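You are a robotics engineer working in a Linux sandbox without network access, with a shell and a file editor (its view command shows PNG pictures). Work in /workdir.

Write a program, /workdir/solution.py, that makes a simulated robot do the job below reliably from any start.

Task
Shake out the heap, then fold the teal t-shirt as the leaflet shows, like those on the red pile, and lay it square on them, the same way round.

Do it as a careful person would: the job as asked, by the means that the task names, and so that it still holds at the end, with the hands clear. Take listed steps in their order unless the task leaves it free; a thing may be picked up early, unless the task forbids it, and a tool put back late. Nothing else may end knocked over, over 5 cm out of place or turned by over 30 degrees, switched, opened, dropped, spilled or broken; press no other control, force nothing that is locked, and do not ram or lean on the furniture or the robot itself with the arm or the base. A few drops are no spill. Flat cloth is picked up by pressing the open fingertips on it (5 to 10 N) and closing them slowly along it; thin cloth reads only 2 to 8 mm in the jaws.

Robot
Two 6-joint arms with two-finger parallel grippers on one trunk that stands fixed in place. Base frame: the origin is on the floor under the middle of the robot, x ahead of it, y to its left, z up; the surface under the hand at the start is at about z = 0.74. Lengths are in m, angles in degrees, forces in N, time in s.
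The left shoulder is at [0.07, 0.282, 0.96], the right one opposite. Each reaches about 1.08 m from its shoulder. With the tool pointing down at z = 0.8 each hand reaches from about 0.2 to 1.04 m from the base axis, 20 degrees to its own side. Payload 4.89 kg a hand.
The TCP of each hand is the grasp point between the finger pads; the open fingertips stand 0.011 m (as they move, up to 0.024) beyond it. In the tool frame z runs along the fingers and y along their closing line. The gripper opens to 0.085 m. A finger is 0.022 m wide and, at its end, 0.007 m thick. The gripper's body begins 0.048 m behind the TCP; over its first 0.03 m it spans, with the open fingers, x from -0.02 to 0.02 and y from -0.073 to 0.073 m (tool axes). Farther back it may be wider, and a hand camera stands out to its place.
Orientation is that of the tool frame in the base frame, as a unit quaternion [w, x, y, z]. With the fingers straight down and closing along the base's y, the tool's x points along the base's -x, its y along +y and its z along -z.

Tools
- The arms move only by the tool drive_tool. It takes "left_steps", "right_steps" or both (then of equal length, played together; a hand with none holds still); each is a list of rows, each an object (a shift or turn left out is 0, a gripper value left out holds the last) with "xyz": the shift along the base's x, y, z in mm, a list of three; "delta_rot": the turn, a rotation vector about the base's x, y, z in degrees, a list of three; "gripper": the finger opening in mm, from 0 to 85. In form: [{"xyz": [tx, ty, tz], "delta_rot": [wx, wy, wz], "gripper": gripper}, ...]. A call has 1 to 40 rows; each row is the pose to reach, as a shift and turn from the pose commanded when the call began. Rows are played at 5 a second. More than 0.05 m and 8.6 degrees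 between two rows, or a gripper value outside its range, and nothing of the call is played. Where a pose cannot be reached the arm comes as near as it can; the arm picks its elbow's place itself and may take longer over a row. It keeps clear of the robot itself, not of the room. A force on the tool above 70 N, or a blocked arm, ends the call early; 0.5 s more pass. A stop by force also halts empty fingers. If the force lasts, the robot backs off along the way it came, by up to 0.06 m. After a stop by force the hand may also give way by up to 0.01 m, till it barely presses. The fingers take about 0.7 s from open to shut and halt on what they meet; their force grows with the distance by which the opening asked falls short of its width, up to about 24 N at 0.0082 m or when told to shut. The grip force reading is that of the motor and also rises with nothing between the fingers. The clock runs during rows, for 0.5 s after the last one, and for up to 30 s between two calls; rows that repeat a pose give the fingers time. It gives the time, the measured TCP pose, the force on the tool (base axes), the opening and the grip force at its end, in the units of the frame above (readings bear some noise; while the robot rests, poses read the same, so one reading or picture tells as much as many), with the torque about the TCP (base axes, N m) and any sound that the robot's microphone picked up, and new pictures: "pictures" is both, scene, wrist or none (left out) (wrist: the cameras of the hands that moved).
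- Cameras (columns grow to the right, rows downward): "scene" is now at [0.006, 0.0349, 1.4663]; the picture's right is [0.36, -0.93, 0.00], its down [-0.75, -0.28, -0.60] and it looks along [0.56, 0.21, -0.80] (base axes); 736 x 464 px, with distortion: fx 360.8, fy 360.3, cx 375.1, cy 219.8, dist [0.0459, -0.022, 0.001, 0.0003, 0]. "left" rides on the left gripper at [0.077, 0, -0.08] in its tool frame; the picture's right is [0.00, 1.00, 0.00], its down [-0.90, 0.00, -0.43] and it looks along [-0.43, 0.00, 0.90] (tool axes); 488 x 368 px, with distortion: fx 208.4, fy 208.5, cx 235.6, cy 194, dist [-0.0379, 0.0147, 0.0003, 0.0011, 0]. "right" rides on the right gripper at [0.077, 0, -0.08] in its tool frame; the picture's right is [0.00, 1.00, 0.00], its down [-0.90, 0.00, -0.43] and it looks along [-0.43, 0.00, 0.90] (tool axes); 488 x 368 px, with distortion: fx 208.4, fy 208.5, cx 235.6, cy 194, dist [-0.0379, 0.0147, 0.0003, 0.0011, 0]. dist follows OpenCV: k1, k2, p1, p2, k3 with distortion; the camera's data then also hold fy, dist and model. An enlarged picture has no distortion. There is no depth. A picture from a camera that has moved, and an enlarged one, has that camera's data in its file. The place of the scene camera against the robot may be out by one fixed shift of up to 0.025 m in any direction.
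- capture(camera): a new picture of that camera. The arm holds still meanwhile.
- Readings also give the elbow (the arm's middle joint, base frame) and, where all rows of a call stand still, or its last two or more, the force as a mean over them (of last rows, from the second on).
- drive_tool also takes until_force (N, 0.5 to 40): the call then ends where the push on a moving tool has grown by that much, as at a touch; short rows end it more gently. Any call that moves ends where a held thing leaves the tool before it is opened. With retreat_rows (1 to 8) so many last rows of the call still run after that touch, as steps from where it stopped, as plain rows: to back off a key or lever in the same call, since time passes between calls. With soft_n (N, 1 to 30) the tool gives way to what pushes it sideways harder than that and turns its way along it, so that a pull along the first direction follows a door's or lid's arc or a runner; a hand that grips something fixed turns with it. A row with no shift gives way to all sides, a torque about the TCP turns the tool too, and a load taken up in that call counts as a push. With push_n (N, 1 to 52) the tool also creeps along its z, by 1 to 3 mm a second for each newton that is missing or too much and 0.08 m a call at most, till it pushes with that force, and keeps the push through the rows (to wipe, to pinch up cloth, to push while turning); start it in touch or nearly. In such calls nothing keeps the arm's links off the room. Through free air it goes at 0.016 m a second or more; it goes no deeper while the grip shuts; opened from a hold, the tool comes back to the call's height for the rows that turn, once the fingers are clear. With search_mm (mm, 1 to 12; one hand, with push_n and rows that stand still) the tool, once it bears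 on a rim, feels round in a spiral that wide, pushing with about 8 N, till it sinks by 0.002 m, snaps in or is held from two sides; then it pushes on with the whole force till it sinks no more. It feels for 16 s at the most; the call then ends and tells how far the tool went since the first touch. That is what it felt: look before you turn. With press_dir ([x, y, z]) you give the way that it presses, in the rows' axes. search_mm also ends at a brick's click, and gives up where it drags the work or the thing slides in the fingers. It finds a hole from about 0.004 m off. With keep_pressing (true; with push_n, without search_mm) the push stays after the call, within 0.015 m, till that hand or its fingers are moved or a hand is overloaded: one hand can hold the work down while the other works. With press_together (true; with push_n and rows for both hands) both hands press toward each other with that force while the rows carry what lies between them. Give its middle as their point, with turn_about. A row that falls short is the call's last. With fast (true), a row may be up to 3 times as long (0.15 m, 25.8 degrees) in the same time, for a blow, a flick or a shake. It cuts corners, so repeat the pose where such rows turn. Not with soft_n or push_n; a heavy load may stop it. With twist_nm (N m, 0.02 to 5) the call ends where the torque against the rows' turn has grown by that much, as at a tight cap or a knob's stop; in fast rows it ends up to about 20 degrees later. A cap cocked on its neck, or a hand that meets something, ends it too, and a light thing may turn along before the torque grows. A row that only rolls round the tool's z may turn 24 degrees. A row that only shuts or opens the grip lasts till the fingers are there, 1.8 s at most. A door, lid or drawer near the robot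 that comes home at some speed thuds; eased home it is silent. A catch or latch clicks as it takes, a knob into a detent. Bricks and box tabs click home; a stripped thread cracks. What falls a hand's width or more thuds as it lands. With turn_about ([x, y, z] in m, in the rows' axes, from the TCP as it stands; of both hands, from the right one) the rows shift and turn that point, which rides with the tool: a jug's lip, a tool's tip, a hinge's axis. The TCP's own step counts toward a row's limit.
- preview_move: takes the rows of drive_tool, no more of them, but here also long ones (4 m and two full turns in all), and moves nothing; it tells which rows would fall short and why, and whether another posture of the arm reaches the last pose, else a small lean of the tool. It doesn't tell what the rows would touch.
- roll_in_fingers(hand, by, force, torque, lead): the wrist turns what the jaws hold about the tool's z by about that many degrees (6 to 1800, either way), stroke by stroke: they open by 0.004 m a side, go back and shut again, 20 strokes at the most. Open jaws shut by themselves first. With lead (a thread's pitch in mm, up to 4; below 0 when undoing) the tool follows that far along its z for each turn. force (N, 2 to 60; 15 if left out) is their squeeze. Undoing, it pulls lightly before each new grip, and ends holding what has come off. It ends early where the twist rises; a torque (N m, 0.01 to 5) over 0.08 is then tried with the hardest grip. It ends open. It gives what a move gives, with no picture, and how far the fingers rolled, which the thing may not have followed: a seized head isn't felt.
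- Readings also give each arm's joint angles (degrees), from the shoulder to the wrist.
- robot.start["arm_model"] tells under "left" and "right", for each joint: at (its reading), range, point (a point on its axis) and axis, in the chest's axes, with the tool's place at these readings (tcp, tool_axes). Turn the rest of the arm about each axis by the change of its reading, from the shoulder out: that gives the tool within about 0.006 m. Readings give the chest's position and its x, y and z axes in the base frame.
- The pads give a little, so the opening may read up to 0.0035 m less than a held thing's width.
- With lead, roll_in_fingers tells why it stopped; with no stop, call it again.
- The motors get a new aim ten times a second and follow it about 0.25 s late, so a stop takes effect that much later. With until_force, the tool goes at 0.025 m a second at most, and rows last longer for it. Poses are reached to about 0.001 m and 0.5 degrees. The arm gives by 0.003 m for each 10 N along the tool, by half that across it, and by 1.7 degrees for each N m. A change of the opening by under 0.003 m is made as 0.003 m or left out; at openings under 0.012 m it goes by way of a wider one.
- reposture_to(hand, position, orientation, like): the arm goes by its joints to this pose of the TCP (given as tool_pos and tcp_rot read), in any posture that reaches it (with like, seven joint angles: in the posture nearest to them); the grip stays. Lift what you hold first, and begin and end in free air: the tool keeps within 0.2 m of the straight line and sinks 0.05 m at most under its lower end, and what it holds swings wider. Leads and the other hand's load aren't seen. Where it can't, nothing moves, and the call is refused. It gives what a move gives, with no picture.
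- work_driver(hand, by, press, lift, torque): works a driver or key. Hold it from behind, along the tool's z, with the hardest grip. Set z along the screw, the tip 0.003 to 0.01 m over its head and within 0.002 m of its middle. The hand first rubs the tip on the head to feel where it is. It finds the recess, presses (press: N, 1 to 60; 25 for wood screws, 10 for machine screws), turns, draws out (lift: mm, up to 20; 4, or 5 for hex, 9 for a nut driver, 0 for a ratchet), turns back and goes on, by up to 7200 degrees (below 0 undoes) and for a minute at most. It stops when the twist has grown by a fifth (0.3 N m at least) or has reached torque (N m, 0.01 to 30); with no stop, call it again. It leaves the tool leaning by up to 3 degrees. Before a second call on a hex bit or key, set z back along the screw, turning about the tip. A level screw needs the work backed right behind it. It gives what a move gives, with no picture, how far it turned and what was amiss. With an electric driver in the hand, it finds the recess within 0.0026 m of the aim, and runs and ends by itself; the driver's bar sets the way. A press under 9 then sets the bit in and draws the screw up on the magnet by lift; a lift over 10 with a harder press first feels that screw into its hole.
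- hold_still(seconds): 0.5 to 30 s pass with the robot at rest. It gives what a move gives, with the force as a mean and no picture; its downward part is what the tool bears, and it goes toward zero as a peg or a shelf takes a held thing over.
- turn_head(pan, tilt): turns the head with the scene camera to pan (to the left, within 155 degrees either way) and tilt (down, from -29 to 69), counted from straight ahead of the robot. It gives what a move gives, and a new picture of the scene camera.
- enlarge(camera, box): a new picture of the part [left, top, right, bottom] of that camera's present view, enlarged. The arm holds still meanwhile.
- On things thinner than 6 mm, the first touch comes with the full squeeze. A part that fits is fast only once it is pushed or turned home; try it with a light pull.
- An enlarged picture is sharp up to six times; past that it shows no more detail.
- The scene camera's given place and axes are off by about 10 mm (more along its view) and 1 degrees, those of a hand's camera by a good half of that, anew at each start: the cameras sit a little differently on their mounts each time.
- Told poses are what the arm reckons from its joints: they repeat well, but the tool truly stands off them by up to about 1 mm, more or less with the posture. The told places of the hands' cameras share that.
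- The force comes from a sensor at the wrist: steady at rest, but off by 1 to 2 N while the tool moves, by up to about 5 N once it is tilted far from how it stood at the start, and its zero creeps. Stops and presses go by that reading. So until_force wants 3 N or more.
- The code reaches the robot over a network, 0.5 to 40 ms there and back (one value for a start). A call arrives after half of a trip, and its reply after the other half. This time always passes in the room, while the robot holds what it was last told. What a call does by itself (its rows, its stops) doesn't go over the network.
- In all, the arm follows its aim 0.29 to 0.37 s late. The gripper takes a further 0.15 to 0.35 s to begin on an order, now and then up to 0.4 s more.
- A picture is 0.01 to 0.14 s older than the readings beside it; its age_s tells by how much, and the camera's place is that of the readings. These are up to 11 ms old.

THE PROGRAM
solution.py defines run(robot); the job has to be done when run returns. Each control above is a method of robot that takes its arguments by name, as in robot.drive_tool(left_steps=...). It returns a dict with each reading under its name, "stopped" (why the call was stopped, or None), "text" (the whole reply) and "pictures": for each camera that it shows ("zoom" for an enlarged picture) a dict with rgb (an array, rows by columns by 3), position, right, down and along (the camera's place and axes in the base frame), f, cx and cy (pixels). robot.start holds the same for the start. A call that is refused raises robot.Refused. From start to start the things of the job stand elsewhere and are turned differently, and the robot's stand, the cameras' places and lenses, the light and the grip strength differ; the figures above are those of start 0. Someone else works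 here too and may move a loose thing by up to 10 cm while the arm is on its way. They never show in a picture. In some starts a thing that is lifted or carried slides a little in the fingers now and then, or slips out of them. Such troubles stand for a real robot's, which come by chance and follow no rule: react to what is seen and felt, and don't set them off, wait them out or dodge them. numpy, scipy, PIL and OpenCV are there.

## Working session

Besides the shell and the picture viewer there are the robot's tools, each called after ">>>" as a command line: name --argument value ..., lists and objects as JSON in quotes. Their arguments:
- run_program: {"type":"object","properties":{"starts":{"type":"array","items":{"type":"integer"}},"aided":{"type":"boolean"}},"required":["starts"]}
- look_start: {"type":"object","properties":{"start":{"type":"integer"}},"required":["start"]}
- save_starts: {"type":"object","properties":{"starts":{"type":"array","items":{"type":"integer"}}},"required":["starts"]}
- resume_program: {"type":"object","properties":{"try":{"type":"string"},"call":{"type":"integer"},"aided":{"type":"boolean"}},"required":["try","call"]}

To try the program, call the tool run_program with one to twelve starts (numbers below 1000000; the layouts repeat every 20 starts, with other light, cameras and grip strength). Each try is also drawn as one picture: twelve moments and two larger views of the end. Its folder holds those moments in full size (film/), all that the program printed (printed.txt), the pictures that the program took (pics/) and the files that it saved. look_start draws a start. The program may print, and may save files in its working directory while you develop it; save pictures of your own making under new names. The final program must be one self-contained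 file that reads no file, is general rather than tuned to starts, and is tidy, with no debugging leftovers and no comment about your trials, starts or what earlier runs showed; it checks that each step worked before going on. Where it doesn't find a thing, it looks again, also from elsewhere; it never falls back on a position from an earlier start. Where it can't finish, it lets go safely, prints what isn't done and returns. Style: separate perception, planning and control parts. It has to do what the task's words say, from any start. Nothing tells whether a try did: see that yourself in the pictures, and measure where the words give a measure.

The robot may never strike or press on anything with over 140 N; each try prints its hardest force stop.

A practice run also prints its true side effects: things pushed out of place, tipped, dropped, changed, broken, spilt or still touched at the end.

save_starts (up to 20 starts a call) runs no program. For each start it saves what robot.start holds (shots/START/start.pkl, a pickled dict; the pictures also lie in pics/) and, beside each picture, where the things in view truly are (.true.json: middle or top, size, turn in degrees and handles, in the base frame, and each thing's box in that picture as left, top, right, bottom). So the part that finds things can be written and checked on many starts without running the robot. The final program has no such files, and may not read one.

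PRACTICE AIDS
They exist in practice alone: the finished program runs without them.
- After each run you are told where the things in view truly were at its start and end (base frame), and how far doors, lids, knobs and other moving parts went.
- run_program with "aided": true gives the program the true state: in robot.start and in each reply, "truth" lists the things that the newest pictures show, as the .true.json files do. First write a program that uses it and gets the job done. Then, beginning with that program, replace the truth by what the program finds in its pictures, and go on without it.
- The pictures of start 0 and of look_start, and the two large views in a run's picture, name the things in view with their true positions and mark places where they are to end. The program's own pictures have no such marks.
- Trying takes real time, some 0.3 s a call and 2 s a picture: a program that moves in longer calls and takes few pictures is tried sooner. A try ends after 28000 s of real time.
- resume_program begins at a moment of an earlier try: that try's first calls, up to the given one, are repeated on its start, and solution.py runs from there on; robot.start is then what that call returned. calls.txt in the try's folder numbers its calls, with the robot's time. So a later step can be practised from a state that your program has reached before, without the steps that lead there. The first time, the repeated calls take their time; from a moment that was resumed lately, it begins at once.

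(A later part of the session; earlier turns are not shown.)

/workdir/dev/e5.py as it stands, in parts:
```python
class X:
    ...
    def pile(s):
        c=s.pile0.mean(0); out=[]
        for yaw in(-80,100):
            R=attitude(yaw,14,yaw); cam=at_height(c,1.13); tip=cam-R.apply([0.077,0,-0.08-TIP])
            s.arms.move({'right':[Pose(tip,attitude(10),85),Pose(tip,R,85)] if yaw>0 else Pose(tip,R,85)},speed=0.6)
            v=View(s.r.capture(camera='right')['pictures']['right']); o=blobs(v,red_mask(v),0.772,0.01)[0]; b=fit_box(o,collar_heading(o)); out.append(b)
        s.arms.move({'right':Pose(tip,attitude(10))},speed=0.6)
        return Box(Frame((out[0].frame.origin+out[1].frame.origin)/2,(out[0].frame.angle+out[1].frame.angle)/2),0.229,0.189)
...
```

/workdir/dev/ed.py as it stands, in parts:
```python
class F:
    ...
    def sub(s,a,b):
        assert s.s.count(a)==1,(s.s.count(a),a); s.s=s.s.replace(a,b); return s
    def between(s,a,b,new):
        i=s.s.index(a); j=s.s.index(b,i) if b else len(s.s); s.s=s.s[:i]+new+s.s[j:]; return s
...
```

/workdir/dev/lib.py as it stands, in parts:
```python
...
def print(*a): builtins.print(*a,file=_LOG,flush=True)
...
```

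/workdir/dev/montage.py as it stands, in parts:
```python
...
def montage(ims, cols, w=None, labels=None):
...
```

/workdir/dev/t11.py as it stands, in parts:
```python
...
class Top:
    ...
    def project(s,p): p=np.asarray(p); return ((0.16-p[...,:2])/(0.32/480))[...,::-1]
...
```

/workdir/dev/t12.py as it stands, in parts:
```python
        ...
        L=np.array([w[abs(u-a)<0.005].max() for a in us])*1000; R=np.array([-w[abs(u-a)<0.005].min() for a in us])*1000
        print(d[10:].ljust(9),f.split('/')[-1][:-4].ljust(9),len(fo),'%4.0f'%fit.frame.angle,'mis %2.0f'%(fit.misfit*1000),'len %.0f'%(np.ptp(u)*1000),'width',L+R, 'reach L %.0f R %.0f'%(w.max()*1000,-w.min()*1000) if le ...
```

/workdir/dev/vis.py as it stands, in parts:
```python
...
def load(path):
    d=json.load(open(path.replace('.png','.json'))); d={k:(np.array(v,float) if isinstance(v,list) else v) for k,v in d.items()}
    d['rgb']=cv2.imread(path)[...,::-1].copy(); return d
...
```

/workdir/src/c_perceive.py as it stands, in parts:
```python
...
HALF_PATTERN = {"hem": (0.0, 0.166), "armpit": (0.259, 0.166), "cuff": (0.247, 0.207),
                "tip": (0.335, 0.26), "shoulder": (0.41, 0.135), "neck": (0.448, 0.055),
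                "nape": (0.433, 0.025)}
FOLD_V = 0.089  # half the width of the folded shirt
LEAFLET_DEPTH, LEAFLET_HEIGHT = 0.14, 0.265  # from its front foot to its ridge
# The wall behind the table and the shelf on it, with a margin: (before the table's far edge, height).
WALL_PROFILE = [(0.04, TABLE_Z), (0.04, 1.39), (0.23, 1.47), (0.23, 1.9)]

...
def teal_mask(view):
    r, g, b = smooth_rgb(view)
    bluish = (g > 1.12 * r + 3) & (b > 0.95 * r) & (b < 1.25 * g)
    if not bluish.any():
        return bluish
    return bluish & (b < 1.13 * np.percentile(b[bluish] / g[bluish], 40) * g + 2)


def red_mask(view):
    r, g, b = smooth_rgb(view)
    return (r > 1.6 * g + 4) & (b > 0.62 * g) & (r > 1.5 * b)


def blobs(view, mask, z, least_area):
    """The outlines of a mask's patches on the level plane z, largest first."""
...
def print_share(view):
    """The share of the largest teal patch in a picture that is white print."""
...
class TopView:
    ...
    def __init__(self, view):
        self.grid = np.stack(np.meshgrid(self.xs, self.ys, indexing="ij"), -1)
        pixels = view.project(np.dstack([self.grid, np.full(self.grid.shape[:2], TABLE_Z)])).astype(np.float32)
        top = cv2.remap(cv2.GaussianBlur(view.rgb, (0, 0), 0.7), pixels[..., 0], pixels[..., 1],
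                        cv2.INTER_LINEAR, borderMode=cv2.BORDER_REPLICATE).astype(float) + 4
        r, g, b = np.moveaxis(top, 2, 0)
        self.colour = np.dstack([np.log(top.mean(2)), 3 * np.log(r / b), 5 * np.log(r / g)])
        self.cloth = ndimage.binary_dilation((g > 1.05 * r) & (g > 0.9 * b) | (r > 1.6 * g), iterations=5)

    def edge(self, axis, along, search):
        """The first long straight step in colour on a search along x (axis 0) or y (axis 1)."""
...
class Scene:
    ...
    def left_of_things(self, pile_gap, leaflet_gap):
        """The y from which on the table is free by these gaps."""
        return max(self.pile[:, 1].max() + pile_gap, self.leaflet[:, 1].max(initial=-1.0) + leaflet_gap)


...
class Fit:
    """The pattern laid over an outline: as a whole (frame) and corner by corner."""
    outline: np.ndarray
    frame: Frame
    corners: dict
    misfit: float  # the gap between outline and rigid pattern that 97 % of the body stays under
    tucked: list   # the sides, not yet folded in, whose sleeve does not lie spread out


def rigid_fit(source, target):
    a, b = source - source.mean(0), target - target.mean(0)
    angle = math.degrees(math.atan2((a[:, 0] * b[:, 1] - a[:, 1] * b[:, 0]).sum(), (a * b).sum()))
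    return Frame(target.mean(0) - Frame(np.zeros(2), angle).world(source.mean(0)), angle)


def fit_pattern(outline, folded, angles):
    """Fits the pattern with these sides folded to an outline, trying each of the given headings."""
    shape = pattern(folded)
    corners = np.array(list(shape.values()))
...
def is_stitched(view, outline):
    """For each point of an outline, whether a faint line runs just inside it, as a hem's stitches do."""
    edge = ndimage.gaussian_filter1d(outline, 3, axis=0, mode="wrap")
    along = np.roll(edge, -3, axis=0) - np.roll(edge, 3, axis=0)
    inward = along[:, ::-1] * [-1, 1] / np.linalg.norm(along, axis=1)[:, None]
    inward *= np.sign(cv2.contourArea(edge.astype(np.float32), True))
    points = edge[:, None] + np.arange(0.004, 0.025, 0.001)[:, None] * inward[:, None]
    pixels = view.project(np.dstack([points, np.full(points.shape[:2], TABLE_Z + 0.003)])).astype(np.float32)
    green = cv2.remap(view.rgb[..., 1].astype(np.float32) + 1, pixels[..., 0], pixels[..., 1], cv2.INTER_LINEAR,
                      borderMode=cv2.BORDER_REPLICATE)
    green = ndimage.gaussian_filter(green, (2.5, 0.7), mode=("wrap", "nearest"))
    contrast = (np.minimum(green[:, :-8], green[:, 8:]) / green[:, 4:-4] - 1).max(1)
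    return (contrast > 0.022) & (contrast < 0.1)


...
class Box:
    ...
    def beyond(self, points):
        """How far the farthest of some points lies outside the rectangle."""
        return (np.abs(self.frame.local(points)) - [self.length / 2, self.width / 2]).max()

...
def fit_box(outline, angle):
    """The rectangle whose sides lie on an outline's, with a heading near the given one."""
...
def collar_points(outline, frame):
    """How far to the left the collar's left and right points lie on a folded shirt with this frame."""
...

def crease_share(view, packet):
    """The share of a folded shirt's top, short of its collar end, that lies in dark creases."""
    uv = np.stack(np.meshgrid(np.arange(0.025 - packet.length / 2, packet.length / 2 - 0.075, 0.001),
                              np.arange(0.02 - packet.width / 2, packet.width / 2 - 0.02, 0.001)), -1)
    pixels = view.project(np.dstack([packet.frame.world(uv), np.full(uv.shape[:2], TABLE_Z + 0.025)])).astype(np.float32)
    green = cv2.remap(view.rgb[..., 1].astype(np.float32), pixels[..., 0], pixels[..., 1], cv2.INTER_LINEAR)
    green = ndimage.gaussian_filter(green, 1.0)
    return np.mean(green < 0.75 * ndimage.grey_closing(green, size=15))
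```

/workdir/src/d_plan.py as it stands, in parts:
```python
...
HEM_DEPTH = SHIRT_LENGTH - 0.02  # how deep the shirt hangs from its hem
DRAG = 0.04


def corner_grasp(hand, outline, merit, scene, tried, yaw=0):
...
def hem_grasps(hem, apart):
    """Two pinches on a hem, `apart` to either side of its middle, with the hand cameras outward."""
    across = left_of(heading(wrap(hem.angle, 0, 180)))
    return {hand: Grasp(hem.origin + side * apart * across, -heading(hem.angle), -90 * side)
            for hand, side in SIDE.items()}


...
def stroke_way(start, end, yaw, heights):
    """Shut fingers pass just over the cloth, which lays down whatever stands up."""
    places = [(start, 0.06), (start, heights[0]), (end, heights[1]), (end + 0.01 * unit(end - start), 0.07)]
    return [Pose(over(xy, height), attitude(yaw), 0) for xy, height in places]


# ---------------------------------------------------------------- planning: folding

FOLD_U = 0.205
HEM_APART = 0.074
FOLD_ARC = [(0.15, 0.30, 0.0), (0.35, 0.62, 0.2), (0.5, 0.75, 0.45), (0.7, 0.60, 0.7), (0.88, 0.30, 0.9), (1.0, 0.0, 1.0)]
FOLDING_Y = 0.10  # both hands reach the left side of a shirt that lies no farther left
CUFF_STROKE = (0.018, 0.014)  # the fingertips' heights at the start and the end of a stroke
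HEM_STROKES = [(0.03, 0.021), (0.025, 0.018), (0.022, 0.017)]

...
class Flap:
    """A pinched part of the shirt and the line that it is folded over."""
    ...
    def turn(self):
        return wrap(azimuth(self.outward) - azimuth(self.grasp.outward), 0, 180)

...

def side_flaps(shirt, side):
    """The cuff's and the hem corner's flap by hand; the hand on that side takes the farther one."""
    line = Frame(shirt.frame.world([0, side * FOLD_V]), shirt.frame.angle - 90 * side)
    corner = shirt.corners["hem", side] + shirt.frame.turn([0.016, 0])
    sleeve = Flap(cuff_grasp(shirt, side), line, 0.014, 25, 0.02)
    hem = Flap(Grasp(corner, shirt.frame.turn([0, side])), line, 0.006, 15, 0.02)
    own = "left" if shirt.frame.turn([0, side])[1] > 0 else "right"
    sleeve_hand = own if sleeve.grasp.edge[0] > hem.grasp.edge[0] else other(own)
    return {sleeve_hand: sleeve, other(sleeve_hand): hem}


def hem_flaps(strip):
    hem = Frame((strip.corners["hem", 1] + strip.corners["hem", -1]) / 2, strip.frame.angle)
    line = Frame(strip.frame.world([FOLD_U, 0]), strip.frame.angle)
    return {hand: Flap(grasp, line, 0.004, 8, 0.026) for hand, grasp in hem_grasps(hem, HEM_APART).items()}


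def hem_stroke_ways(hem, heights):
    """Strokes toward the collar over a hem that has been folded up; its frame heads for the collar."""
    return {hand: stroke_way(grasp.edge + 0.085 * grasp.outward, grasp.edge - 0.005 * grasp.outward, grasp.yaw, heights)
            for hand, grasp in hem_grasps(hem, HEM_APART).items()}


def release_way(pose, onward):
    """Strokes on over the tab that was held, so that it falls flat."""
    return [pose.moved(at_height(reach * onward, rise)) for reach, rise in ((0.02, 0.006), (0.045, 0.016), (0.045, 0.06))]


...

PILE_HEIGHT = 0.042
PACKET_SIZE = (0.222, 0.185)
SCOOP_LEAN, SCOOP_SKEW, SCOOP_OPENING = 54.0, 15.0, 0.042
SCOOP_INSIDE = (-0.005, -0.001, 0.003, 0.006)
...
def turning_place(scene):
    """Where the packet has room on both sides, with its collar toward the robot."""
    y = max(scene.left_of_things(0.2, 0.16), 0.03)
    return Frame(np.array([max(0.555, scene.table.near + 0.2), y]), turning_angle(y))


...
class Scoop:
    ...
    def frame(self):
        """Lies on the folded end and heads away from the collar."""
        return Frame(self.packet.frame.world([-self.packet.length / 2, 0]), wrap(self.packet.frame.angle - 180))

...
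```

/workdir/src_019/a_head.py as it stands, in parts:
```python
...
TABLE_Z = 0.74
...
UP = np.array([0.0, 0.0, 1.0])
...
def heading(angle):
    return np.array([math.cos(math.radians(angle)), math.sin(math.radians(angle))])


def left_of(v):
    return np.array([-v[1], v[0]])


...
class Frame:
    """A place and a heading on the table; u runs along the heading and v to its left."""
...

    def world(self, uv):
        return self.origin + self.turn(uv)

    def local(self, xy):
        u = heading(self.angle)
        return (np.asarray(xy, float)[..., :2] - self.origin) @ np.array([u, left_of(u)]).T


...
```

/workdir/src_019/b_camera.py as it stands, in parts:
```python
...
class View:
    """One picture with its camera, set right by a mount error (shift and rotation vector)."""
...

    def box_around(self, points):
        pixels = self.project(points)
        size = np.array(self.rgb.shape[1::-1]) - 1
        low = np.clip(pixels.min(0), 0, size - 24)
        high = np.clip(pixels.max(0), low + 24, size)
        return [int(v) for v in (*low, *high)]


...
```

View /workdir/v/a.png

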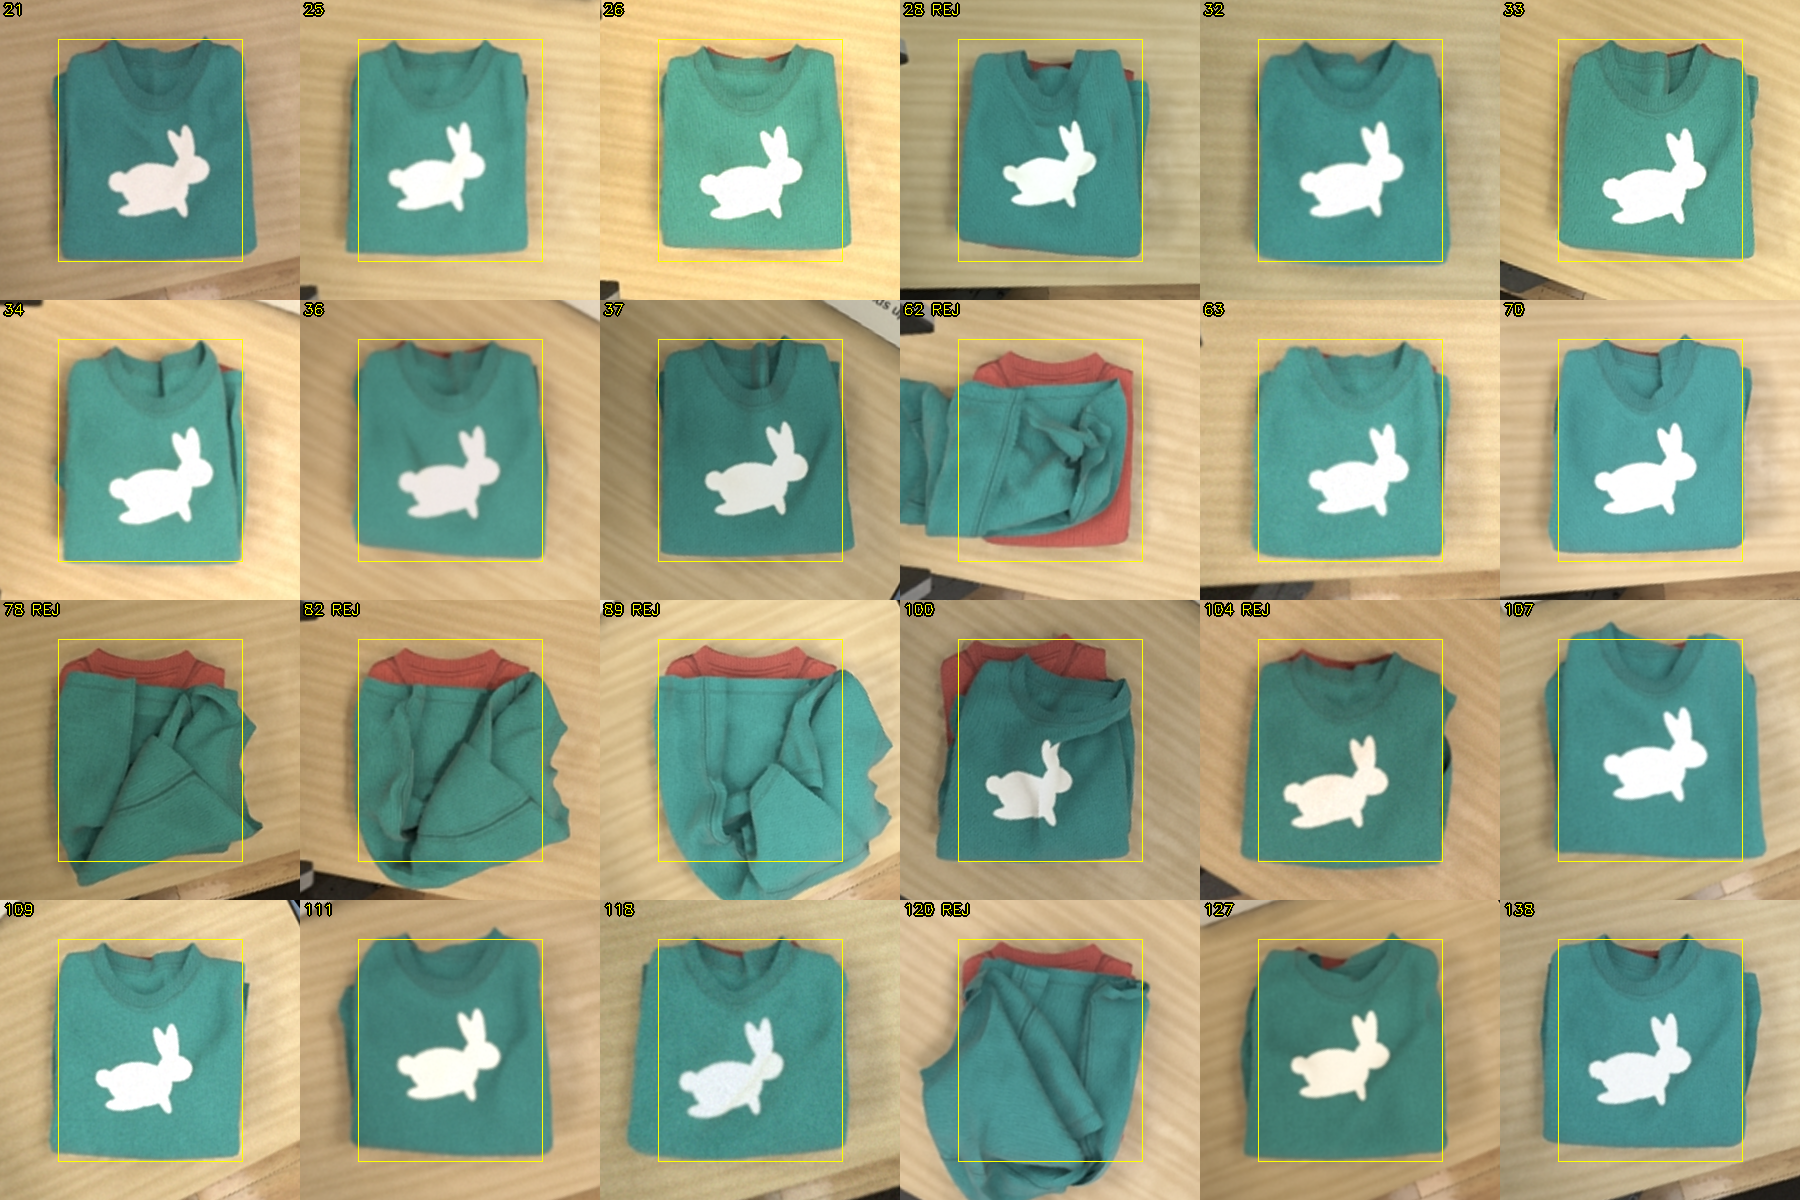

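```bash
cd /workdir; cp -r src src_020; cat dev/ed.py; PYTHONPATH=dev python - <<'E'
from ed import F
with F('c') as f:
    f.sub('''    tucked: list   # the sides, not yet folded in, whose sleeve does not lie spread out
''','''    tucked: list   # the sides, not yet folded in, whose sleeve does not lie spread out

    def half_width(self, side):
        """How far the body's edge lies from the middle line, below the sleeve."""
        u, v = self.frame.local(self.outline).T
        return np.median(side * v[(u > 0.05) & (u < 0.2) & (side * v > 0)])

    def ends(self):
        """Where along the shirt the middle of its hem and the points of its collar lie."""
        u, v = self.frame.local(self.outline).T
        return np.median(u[(u < 0.1) & (np.abs(v) < 0.04)]), u.max()
''')
    s=f.s[f.s.index('def crease_share'):]
    f.sub(s,'''def crease_share(view, packet):
    """The share of a packet's top that lies in dark creases, short of where a flat hem ends."""
    uv = np.stack(np.meshgrid(np.arange(0.025, 0.16, 0.001) - packet.length / 2,
                              np.arange(0.02, packet.width - 0.02, 0.001) - packet.width / 2), -1)
    green = ndimage.gaussian_filter(view.sample(view.rgb[..., 1], packet.frame.world(uv), PACKET_TOP), 1.0)
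    return np.mean(green < 0.75 * ndimage.grey_closing(green, size=15))


def hanging_depth(view, left, right):
    """How deep the shirt reaches below two points by which it hangs."""
    labels, count = ndimage.label(ndimage.binary_opening(teal_mask(view), iterations=2))
    if not count:
        return math.inf
    rays = view.rays(np.argwhere(labels == 1 + np.argmax(np.bincount(labels.ravel())[1:]))[::5, ::-1])
    normal = np.cross(left - right, UP)
    points = view.position + rays * ((left - view.position) @ normal / (rays @ normal))[:, None]
    return left[2] - points[:, 2].min()


def flaws(view, outlines, pile):
    """What is amiss with the shirt on the pile, from its outlines in several views and the last of these."""
    boxes = [fit_box(outline, pile.frame.angle) for outline in outlines]
    corners = np.mean([box.corners() for box in boxes], 0)
    size = np.mean([(box.length, box.width) for box in boxes], 0)
    left, right = np.mean([collar_points(outline, pile.frame) for outline in outlines], 0)
    bare = sum(map(area_of, blobs(view, red_mask(view), TABLE_Z + PILE_HEIGHT, 0.0)))
    checks = {
        "its print does not show": print_share(view) < 0.04,
        "it is off the pile's edges": np.abs(pile.frame.turn_back(corners - pile.corners())).max() > 0.022 or bare > 0.001,
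        "its size is not the pile's": np.abs(size - PACKET_SIZE).max() > 0.022,
        "a part sticks out": np.mean([box.beyond(outline) for box, outline in zip(boxes, outlines)]) > 0.013,
        "its collar is not open in the middle": abs(left + right) / 2 > 0.012 or left - right < 0.07,
    }
    return [flaw for flaw, found in checks.items() if found]
''')
    f.sub('''    points = edge[:, None] + np.arange(0.004, 0.025, 0.001)[:, None] * inward[:, None]
    pixels = view.project(np.dstack([points, np.full(points.shape[:2], TABLE_Z + 0.003)])).astype(np.float32)
    green = cv2.remap(view.rgb[..., 1].astype(np.float32) + 1, pixels[..., 0], pixels[..., 1], cv2.INTER_LINEAR,
                      borderMode=cv2.BORDER_REPLICATE)
    green = ndimage.gaussian_filter(green, (2.5, 0.7), mode=("wrap", "nearest"))
''','''    points = edge[:, None] + np.arange(0.004, 0.025, 0.001)[:, None] * inward[:, None]
    green = view.sample(view.rgb[..., 1], points, FLAT_TOP) + 1
    green = ndimage.gaussian_filter(green, (2.5, 0.7), mode=("wrap", "nearest"))
''')
    f.sub('''        pixels = view.project(np.dstack([self.grid, np.full(self.grid.shape[:2], TABLE_Z)])).astype(np.float32)
        top = cv2.remap(cv2.GaussianBlur(view.rgb, (0, 0), 0.7), pixels[..., 0], pixels[..., 1],
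                        cv2.INTER_LINEAR, borderMode=cv2.BORDER_REPLICATE).astype(float) + 4
''','''        top = view.sample(cv2.GaussianBlur(view.rgb, (0, 0), 0.7), self.grid, 0.0) + 4
''')
    f.sub('''FOLD_V = 0.089  # half the width of the folded shirt
''','''FOLD_V = 0.089  # half the width of the folded shirt
PACKET_SIZE = (0.218, 0.183)  # the length and width of a folded shirt on the pile
FLAT_TOP, PACKET_TOP, PILE_HEIGHT = 0.003, 0.02, 0.042  # heights over the table
''')
with F('b') as f:
    f.sub('''    def box_around(self, points):''','''    def sample(self, image, grid, height):
        """What an image of this view holds at a grid of points at a height over the table."""
        pixels = self.project(np.dstack([grid, np.full(grid.shape[:2], TABLE_Z + height)])).astype(np.float32)
        return cv2.remap(image.astype(np.float32), pixels[..., 0], pixels[..., 1], cv2.INTER_LINEAR,
                         borderMode=cv2.BORDER_REPLICATE)

    def box_around(self, points):''')
with F('a') as f:
    f.sub('''    def world(self, uv):
        return self.origin + self.turn(uv)

    def local(self, xy):
        u = heading(self.angle)
        return (np.asarray(xy, float)[..., :2] - self.origin) @ np.array([u, left_of(u)]).T
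''','''    def turn_back(self, xy):
        u = heading(self.angle)
        return np.asarray(xy, float) @ np.array([u, left_of(u)]).T

    def world(self, uv):
        return self.origin + self.turn(uv)

    def local(self, xy):
        return self.turn_back(np.asarray(xy, float)[..., :2] - self.origin)
''')
with F('d') as f:
    f.sub('''PILE_HEIGHT = 0.042
PACKET_SIZE = (0.222, 0.185)
''','')
    f.sub('''FOLD_U = 0.205
''','''HEM_FLAP, COLLAR_PART = 0.205, 0.243  # the shirt's length to either side of the last fold
''')
    f.sub('''HEM_STROKES = [(0.03, 0.021), (0.025, 0.018), (0.022, 0.017)]''','''HEM_STROKES = [(0.033, 0.025), (0.03, 0.021)]''')
    f.sub('''def side_flaps(shirt, side):
    """The cuff's and the hem corner's flap by hand; the hand on that side takes the farther one."""
    line = Frame(shirt.frame.world([0, side * FOLD_V]), shirt.frame.angle - 90 * side)
''','''def side_fold_v(shirt, side, second):
    """The first fold allows for slack in the cloth, which it draws out; the second is measured from the first."""
    if second:
        return 2 * FOLD_V + 0.001 - shirt.half_width(-side)
    return FOLD_V - 0.4 * (2 * HALF_PATTERN["hem"][1] - shirt.half_width(1) - shirt.half_width(-1))


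def side_flaps(shirt, side, second):
    """The cuff's and the hem corner's flap by hand; the hand on that side takes the farther one."""
    line = Frame(shirt.frame.world([0, side * side_fold_v(shirt, side, second)]), shirt.frame.angle - 90 * side)
''')
    f.between('def hem_flaps(strip):','def release_way','''def hem_fold_line(strip):
    return Frame(strip.frame.world([strip.ends()[1] - COLLAR_PART, 0]), strip.frame.angle)


def hem_flaps(strip):
    middle = strip.frame.local((strip.corners["hem", 1] + strip.corners["hem", -1]) / 2)[1]
    hem = Frame(strip.frame.world([strip.ends()[0], middle]), strip.frame.angle)
    return {hand: Flap(grasp, hem_fold_line(strip), 0.004, 8, 0.026)
            for hand, grasp in hem_grasps(hem, HEM_APART).items()}


''')
    f.sub('''# ---------------------------------------------------------------- planning: folding
''','''def hem_stroke_ways(hem, apart, heights):
    """Strokes outward over a hem that has been let go, which unroll it; its frame heads into the cloth."""
    return {hand: stroke_way(grasp.edge - 0.085 * grasp.outward, grasp.edge + 0.005 * grasp.outward, grasp.yaw, heights)
            for hand, grasp in hem_grasps(hem, apart).items()}


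# ---------------------------------------------------------------- planning: folding
''')
    f.sub('''DRAG = 0.04
''','''DRAG = 0.04
LAY_STROKE = (0.014, 0.01)  # the fingertips' heights at the start and the end of a stroke
''')
    f.sub('''CUFF_STROKE = (0.018, 0.014)  # the fingertips' heights at the start and the end of a stroke''','CUFF_STROKE = (0.018, 0.014)')
    f.sub('scene.left_of_things(0.2, 0.16), 0.03)','scene.left_of_things(0.245, 0.16), 0.03)')
E
cat > dev/t15.py <<'E'
import sys,glob,pickle,cv2
exec(''.join(open(f).read() for f in sorted(glob.glob('src/[a-d]_*.py'))))
for f in sorted(glob.glob('runs/0[12][09]_*/hang*.pkl')):
    p,e,t=pickle.load(open(f,'rb')); v=View(p,e); print(f,'%.3f'%hanging_depth(v,*t),'print %.3f'%print_share(v))
E
python dev/t15.py
sed -i "s/^        print(d\[10:\]/        if len(fo)<2: print('   v %.1f'%(1000*side_fold_v(fit,-r if fo else r,bool(fo))),end=' ')\n        else: print('   ends',np.array(fit.ends())*1000,'corners %.0f'%(1000*fit.frame.local((fit.corners['hem',1]+fit.corners['hem',-1])\/2)[0]),end=' ')\n&/" dev/t12.py; python dev/t12.py 016,020 | cut -c1-62 | awk 'NR<10||NR>36'
```

```text
class F:
    def __init__(s,n):
        import glob; s.p=glob.glob(f'/workdir/src/{n}_*.py')[0] if len(n)==1 else n; s.s=open(s.p).read()
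    def sub(s,a,b):
        assert s.s.count(a)==1,(s.s.count(a),a); s.s=s.s.replace(a,b); return s
    def between(s,a,b,new):
        i=s.s.index(a); j=s.s.index(b,i) if b else len(s.s); s.s=s.s[:i]+new+s.s[j:]; return s
    def __enter__(s): return s
    def __exit__(s,e,*a):
        if not e: open(s.p,'w').write(s.s)
runs/020_start100/hang18.pkl 0.160 print 0.099
runs/020_start104/hang18.pkl 0.156 print 0.111
runs/020_start107/hang22.pkl 0.161 print 0.177
runs/020_start109/hang17.pkl 0.157 print 0.164
runs/020_start111/hang20.pkl 0.151 print 0.099
runs/020_start118/hang15.pkl 0.155 print 0.136
runs/020_start120/hang20.pkl 0.322 print 0.003
runs/020_start127/hang22.pkl 0.168 print 0.127
runs/020_start138/hang21.pkl 0.167 print 0.174
   v 88.2 tart21    s01_heap  0   -0 mis  6 len 448 width [330
   v 88.8 tart21    s02_side  1    0 mis  6 len 448 width [252
   ends [  1. 447.] corners 1 tart21    s03_side  2    1 mis  
   v 88.4 tart23    s01_heap  0    0 mis  7 len 448 width [331
   v 88.5 tart23    s02_side  1    0 mis  7 len 447 width [250
   ends [  0. 445.] corners 1 tart23    s03_side  2    1 mis  
   v 88.1 tart25    s01_heap  0   -1 mis  6 len 448 width [330
   v 90.0 tart25    s02_side  1   -1 mis  6 len 447 width [250
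   ends [  2. 445.] corners 2 tart25    s03_side  2   -1 mis  
   v 83.9 tart100   s07_flat  0  179 mis 10 len 447 width [319
   v 85.3 tart100   s08_side  1  178 mis 10 len 451 width [264
   v 83.1 tart100   s09_slid  1  180 mis 14 len 449 width [264
   ends [  7. 445.] corners 5 tart100   s10_side  2 -180 mis 1
   v 81.8 tart102   s09_flat  0 -179 mis 12 len 440 width [319
   v 86.4 tart102   s10_side  1 -179 mis 12 len 458 width [246
   ends [  7. 448.] corners 4 tart102   s11_side  2 -178 mis 1
   v 82.9 tart104   s09_flat  0  179 mis 13 len 442 width [316
   v 88.1 tart104   s10_side  1  179 mis  9 len 450 width [254
   v 85.0 tart104   s11_slid  1  180 mis 11 len 451 width [257
   ends [  7. 445.] corners 4 tart104   s12_side  2  180 mis  
   v 84.5 tart107   s13_flat  0  180 mis 13 len 443 width [324
   v 87.1 tart107   s14_side  1  179 mis 10 len 462 width [254
   v 83.0 tart107   s15_slid  1  179 mis 11 len 458 width [259
   ends [  8. 448.] corners 3 tart107   s16_side  2 -179 mis 1
   v 84.3 tart109   s07_flat  0 -180 mis 13 len 443 width [322
   v 88.8 tart109   s08_side  1  180 mis 10 len 453 width [255
   ends [  5. 445.] corners 3 tart109   s09_side  2  180 mis  
   v 84.0 tart111   s09_flat  0  179 mis 15 len 439 width [322
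   v 89.7 tart111   s10_side  1  179 mis 13 len 447 width [248
   v 87.6 tart111   s11_slid  1  179 mis 16 len 443 width [254
   ends [ 10. 445.] corners 6 tart111   s12_side  2 -179 mis 1
   v 83.3 tart115   s15_flat  0   -4 mis 19 len 436 width [315
   v 82.2 tart115   s19_flat  0    0 mis 22 len 428 width [316
   v 84.0 tart115   s21_flat  0   -1 mis 16 len 436 width [313
   v 91.7 tart115   s22_side  1   -0 mis 12 len 437 width [252
   v 87.2 tart115   s23_slid  1   -0 mis 17 len 437 width [253
   v 84.5 tart118   s07_flat  0 -179 mis 14 len 438 width [325
   v 85.3 tart118   s08_side  1 -180 mis 14 len 450 width [263
   ends [  5. 446.] corners 3 tart118   s09_side  2 -178 mis 1
   v 83.3 tart120   s07_flat  0 -179 mis 16 len 438 width [318
   v 84.9 tart120   s09_flat  0 -179 mis 16 len 434 width [322
   v 85.9 tart120   s10_side  1 -179 mis 16 len 441 width [249
   v 83.1 tart120   s11_slid  1 -179 mis 15 len 437 width [253
   ends [  7. 443.] corners 5 tart120   s12_side  2 -174 mis 1
   v 82.0 tart127   s11_flat  0 -180 mis 15 len 450 width [318
   v 87.3 tart127   s12_side  1  179 mis 11 len 454 width [250
   v 85.0 tart127   s13_slid  1  180 mis 15 len 447 width [253
   ends [  9. 443.] corners 7 tart127   s14_side  2  180 mis 1
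   v 81.7 tart131   s09_flat  0  176 mis 12 len 446 width [318
   v 82.7 tart138   s09_flat  0 -180 mis 15 len 435 width [320
   v 87.9 tart138   s10_side  1  179 mis 14 len 442 width [268
   ends [ 10. 444.] corners 6 tart138   s11_side  2  179 mis 1
```

```bash
cd /workdir; python - <<'E'
import sys,glob,cv2; sys.path.insert(0,'dev'); from montage import montage
fs=[]
for d in ('016_start21','020_start102','020_start109','020_start107'):
    a=sorted(glob.glob(f'runs/{d}/s*.jpg')); k=[i for i,f in enumerate(a) if 'packet' in f][0]; b=[f for f in a[:k] if 'slid' not in f][-3:]; fs+=b
cv2.imwrite('v/a.png',montage([cv2.imread(f) for f in fs],3,520,[f[13:] for f in fs]))
E
```

```text
(no output)
```

View /workdir/v/a.png

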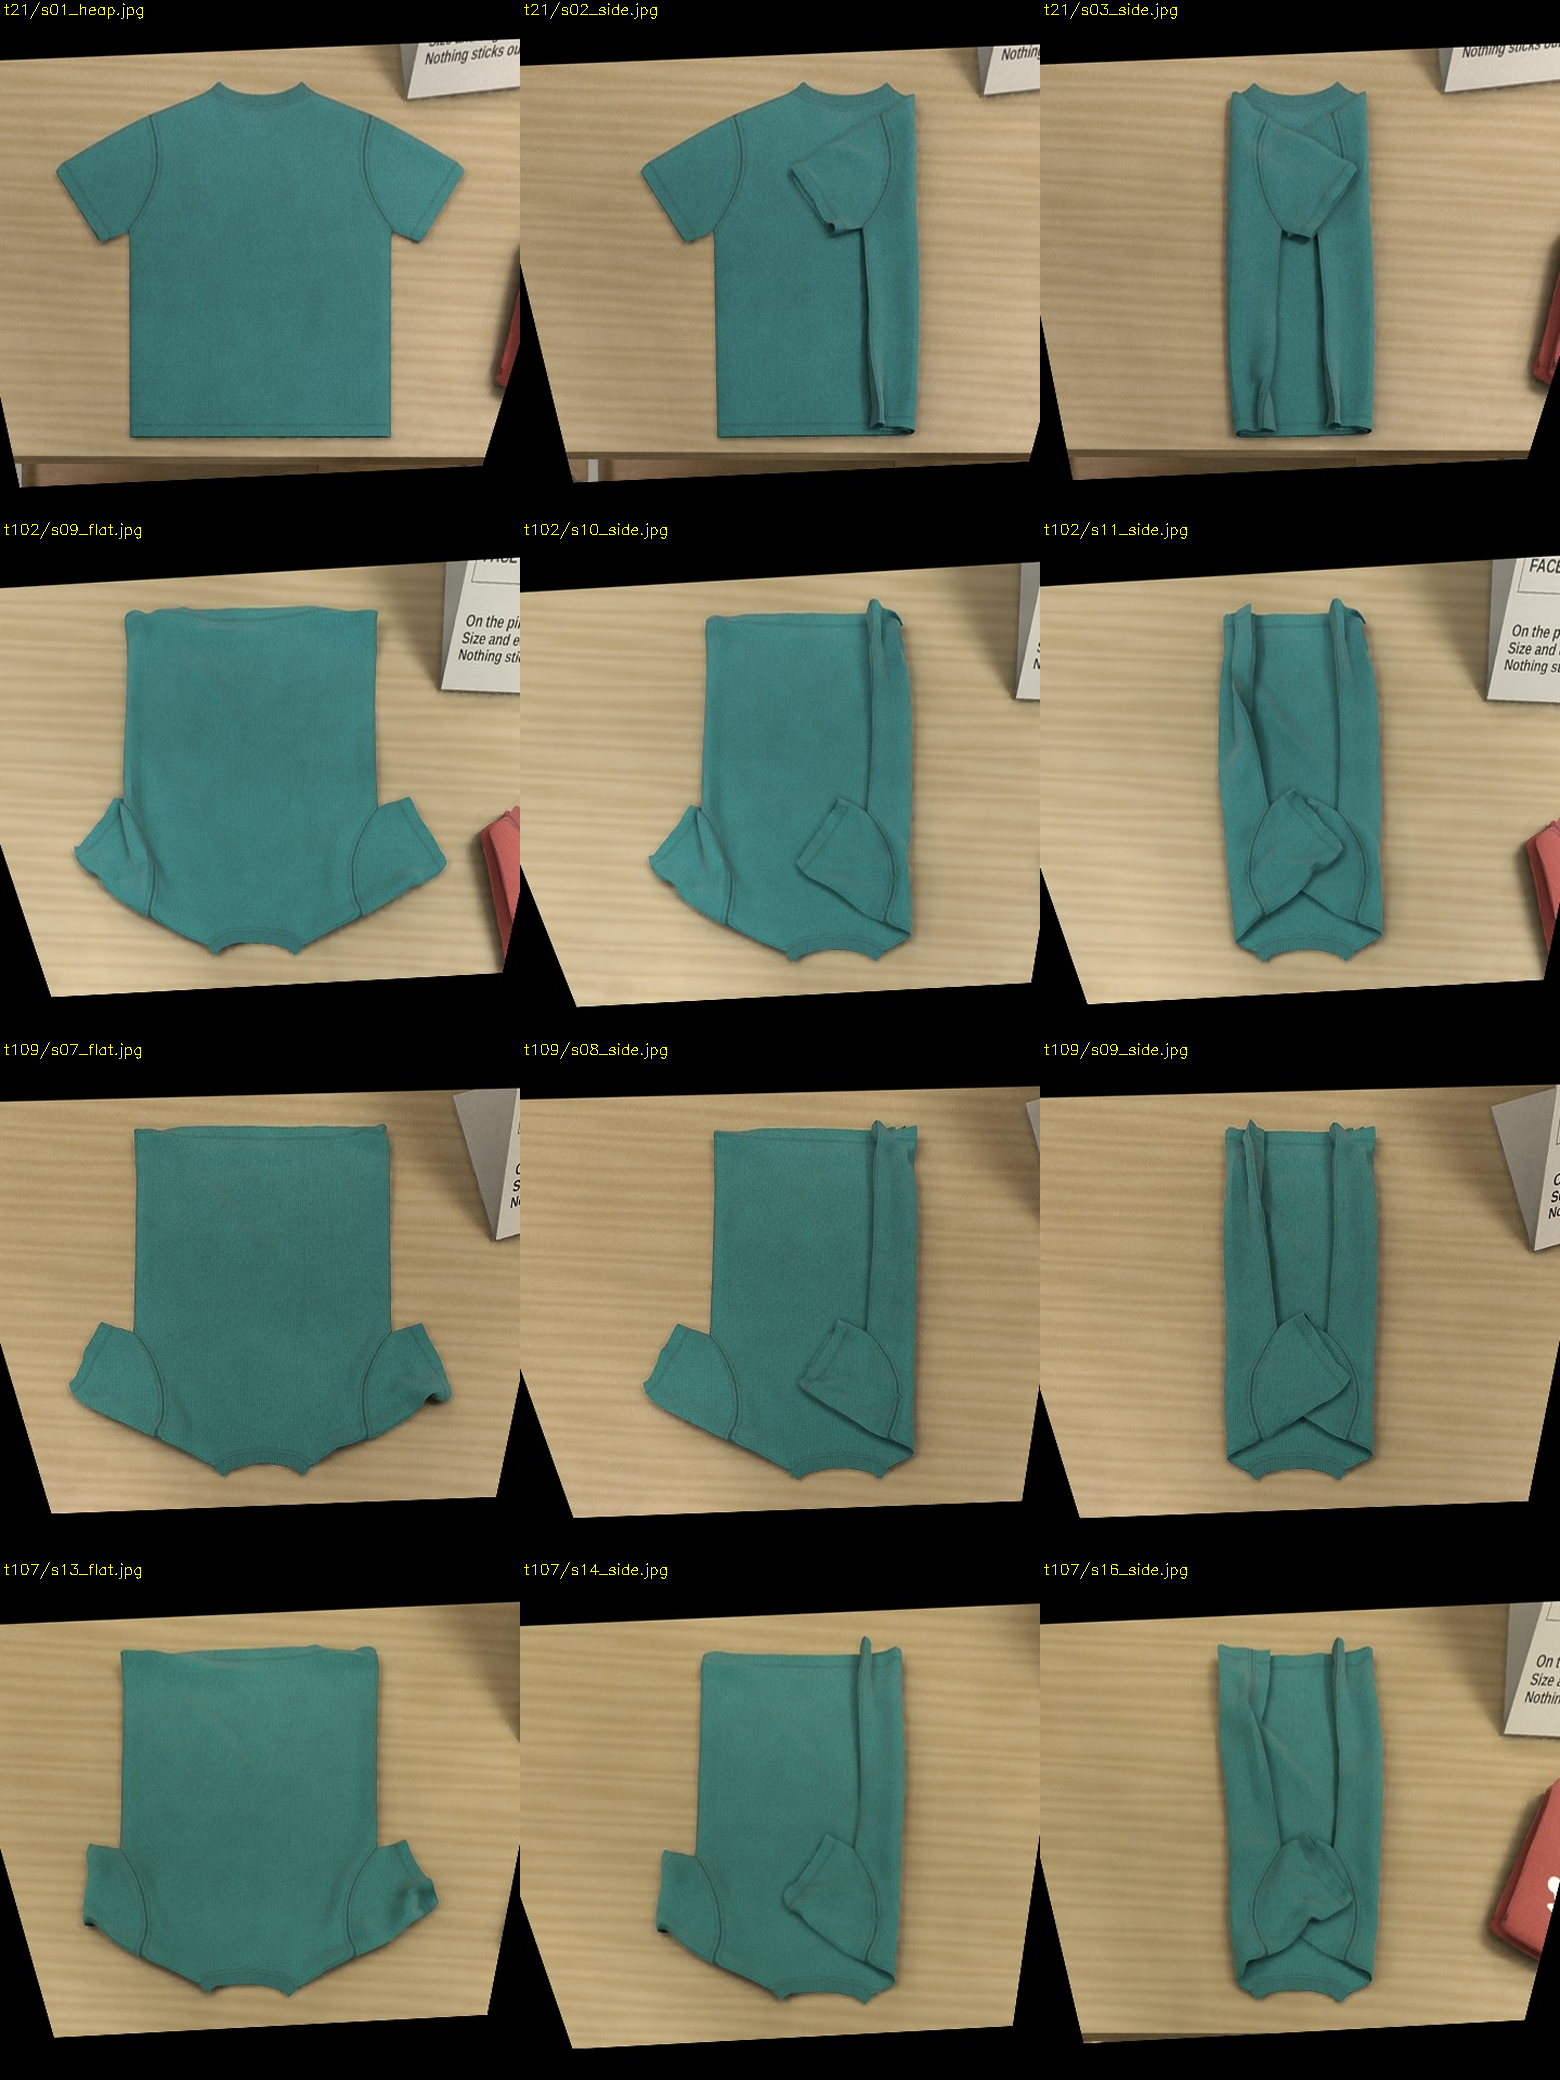

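```bash
cd /workdir; python dev/t12.py 019,013 | sed 's/.*tart/s/' | cut -c1-110 | grep -v heap
```

```text
s62    s09_flat  0 -179 mis 16 len 434 width [319. 316. 318. 322. 441. 327.] reach L 210 R 238 ['L']
s62    s10_side  1 -179 mis 14 len 443 width [258. 260. 266. 268. 312. 257.] reach L 226 R 93 ['L']
s62    s11_slid  1 -179 mis 14 len 443 width [263. 267. 270. 271. 344. 282.] reach L 259 R 97 []
s62    s12_side  2 -178 mis 11 len 451 width [187. 194. 195. 189. 182. 178.]  []
s63    s02_side  1    0 mis 10 len 445 width [252. 256. 257. 258. 337. 282.] reach L 259 R 91 []
s63    s03_side  2   -3 mis 12 len 445 width [186. 190. 188. 185. 180. 175.]  []
s64    s11_flat  0 -178 mis 10 len 443 width [320. 317. 320. 324. 471. 357.] reach L 247 R 237 []
s64    s12_side  1 -178 mis 12 len 455 width [258. 262. 267. 269. 340. 275.] reach L 261 R 98 []
s64    s13_slid  1 -177 mis 12 len 450 width [262. 269. 271. 270. 349. 276.] reach L 265 R 100 []
s64    s14_side  2    3 mis 11 len 451 width [178. 189. 193. 196. 193. 184.]  []
s67    s15_flat  0 -175 mis 17 len 445 width [304. 307. 308. 302. 367. 342.] reach L 194 R 190 ['R', 'L']
s67    s17_flat  0 -177 mis 13 len 440 width [309. 310. 312. 314. 382. 363.] reach L 206 R 191 ['R', 'L']
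s67    s19_flat  0 -179 mis 12 len 440 width [314. 312. 314. 316. 392. 362.] reach L 215 R 198 ['R', 'L']
s67    s21_flat  0 -178 mis 12 len 439 width [317. 313. 314. 316. 387. 358.] reach L 208 R 199 ['R', 'L']
s67    s22_side  1 -180 mis 13 len 452 width [264. 268. 267. 264. 305. 276.] reach L 221 R 98 ['L']
s67    s23_slid  1  179 mis 14 len 448 width [263. 271. 270. 267. 314. 278.] reach L 227 R 100 ['L']
s67    s24_side  2   -1 mis 11 len 451 width [188. 195. 194. 191. 193. 193.]  []
s69    s16_flat  0  180 mis 11 len 443 width [321. 318. 319. 321. 406. 362.] reach L 209 R 215 ['R', 'L']
s69    s18_flat  0 -179 mis 12 len 439 width [316. 314. 318. 321. 386. 356.] reach L 208 R 194 ['R', 'L']
s69    s19_side  1 -179 mis 15 len 440 width [248. 254. 260. 264. 297. 273.] reach L 222 R 93 ['L']
s69    s20_slid  1 -179 mis 16 len 440 width [253. 260. 263. 264. 299. 270.] reach L 224 R 93 ['L']
s69    s21_side  2 -178 mis 13 len 459 width [183. 194. 197. 195. 190. 183.]  []
s70    s02_side  1    0 mis  5 len 447 width [253. 257. 257. 256. 335. 286.] reach L 259 R 91 []
s70    s03_side  2   -0 mis  6 len 443 width [183. 190. 190. 188. 186. 184.]  []
s75    s07_flat  0 -179 mis 12 len 440 width [323. 323. 325. 325. 475. 368.] reach L 238 R 245 []
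s75    s08_side  1 -179 mis 15 len 451 width [256. 261. 260. 257. 333. 263.] reach L 249 R 94 []
s75    s09_slid  1 -178 mis 13 len 444 width [260. 268. 266. 260. 337. 267.] reach L 249 R 98 []
s75    s10_side  2 -179 mis 10 len 447 width [179. 191. 195. 190. 190. 174.]  []
s78    s07_flat  0  179 mis 12 len 443 width [314. 318. 321. 322. 428. 371.] reach L 213 R 242 ['L']
s78    s08_side  1  179 mis 12 len 461 width [250. 259. 260. 257. 294. 279.] reach L 225 R 93 ['L']
s78    s09_slid  1  180 mis 12 len 456 width [256. 261. 263. 260. 297. 274.] reach L 227 R 94 ['L']
s78    s10_side  2 -180 mis 17 len 456 width [180. 186. 187. 179. 169. 155.]  []
s82    s13_flat  0 -179 mis 15 len 439 width [318. 315. 319. 323. 432. 331.] reach L 199 R 242 ['L']
s82    s14_side  1 -179 mis 13 len 452 width [251. 256. 263. 268. 303. 263.] reach L 213 R 92 ['L']
s82    s15_slid  1 -179 mis 12 len 451 width [257. 261. 266. 269. 344. 283.] reach L 260 R 95 []
s82    s16_side  2 -179 mis  9 len 454 width [184. 193. 191. 189. 187. 184.]  []
s89    s07_flat  0  180 mis 11 len 448 width [322. 321. 320. 323. 474. 358.] reach L 246 R 245 []
s89    s08_side  1  180 mis 14 len 456 width [257. 260. 261. 262. 336. 273.] reach L 257 R 93 []
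s89    s09_side  2 -178 mis 12 len 459 width [193. 201. 198. 197. 193. 187.]  []
```

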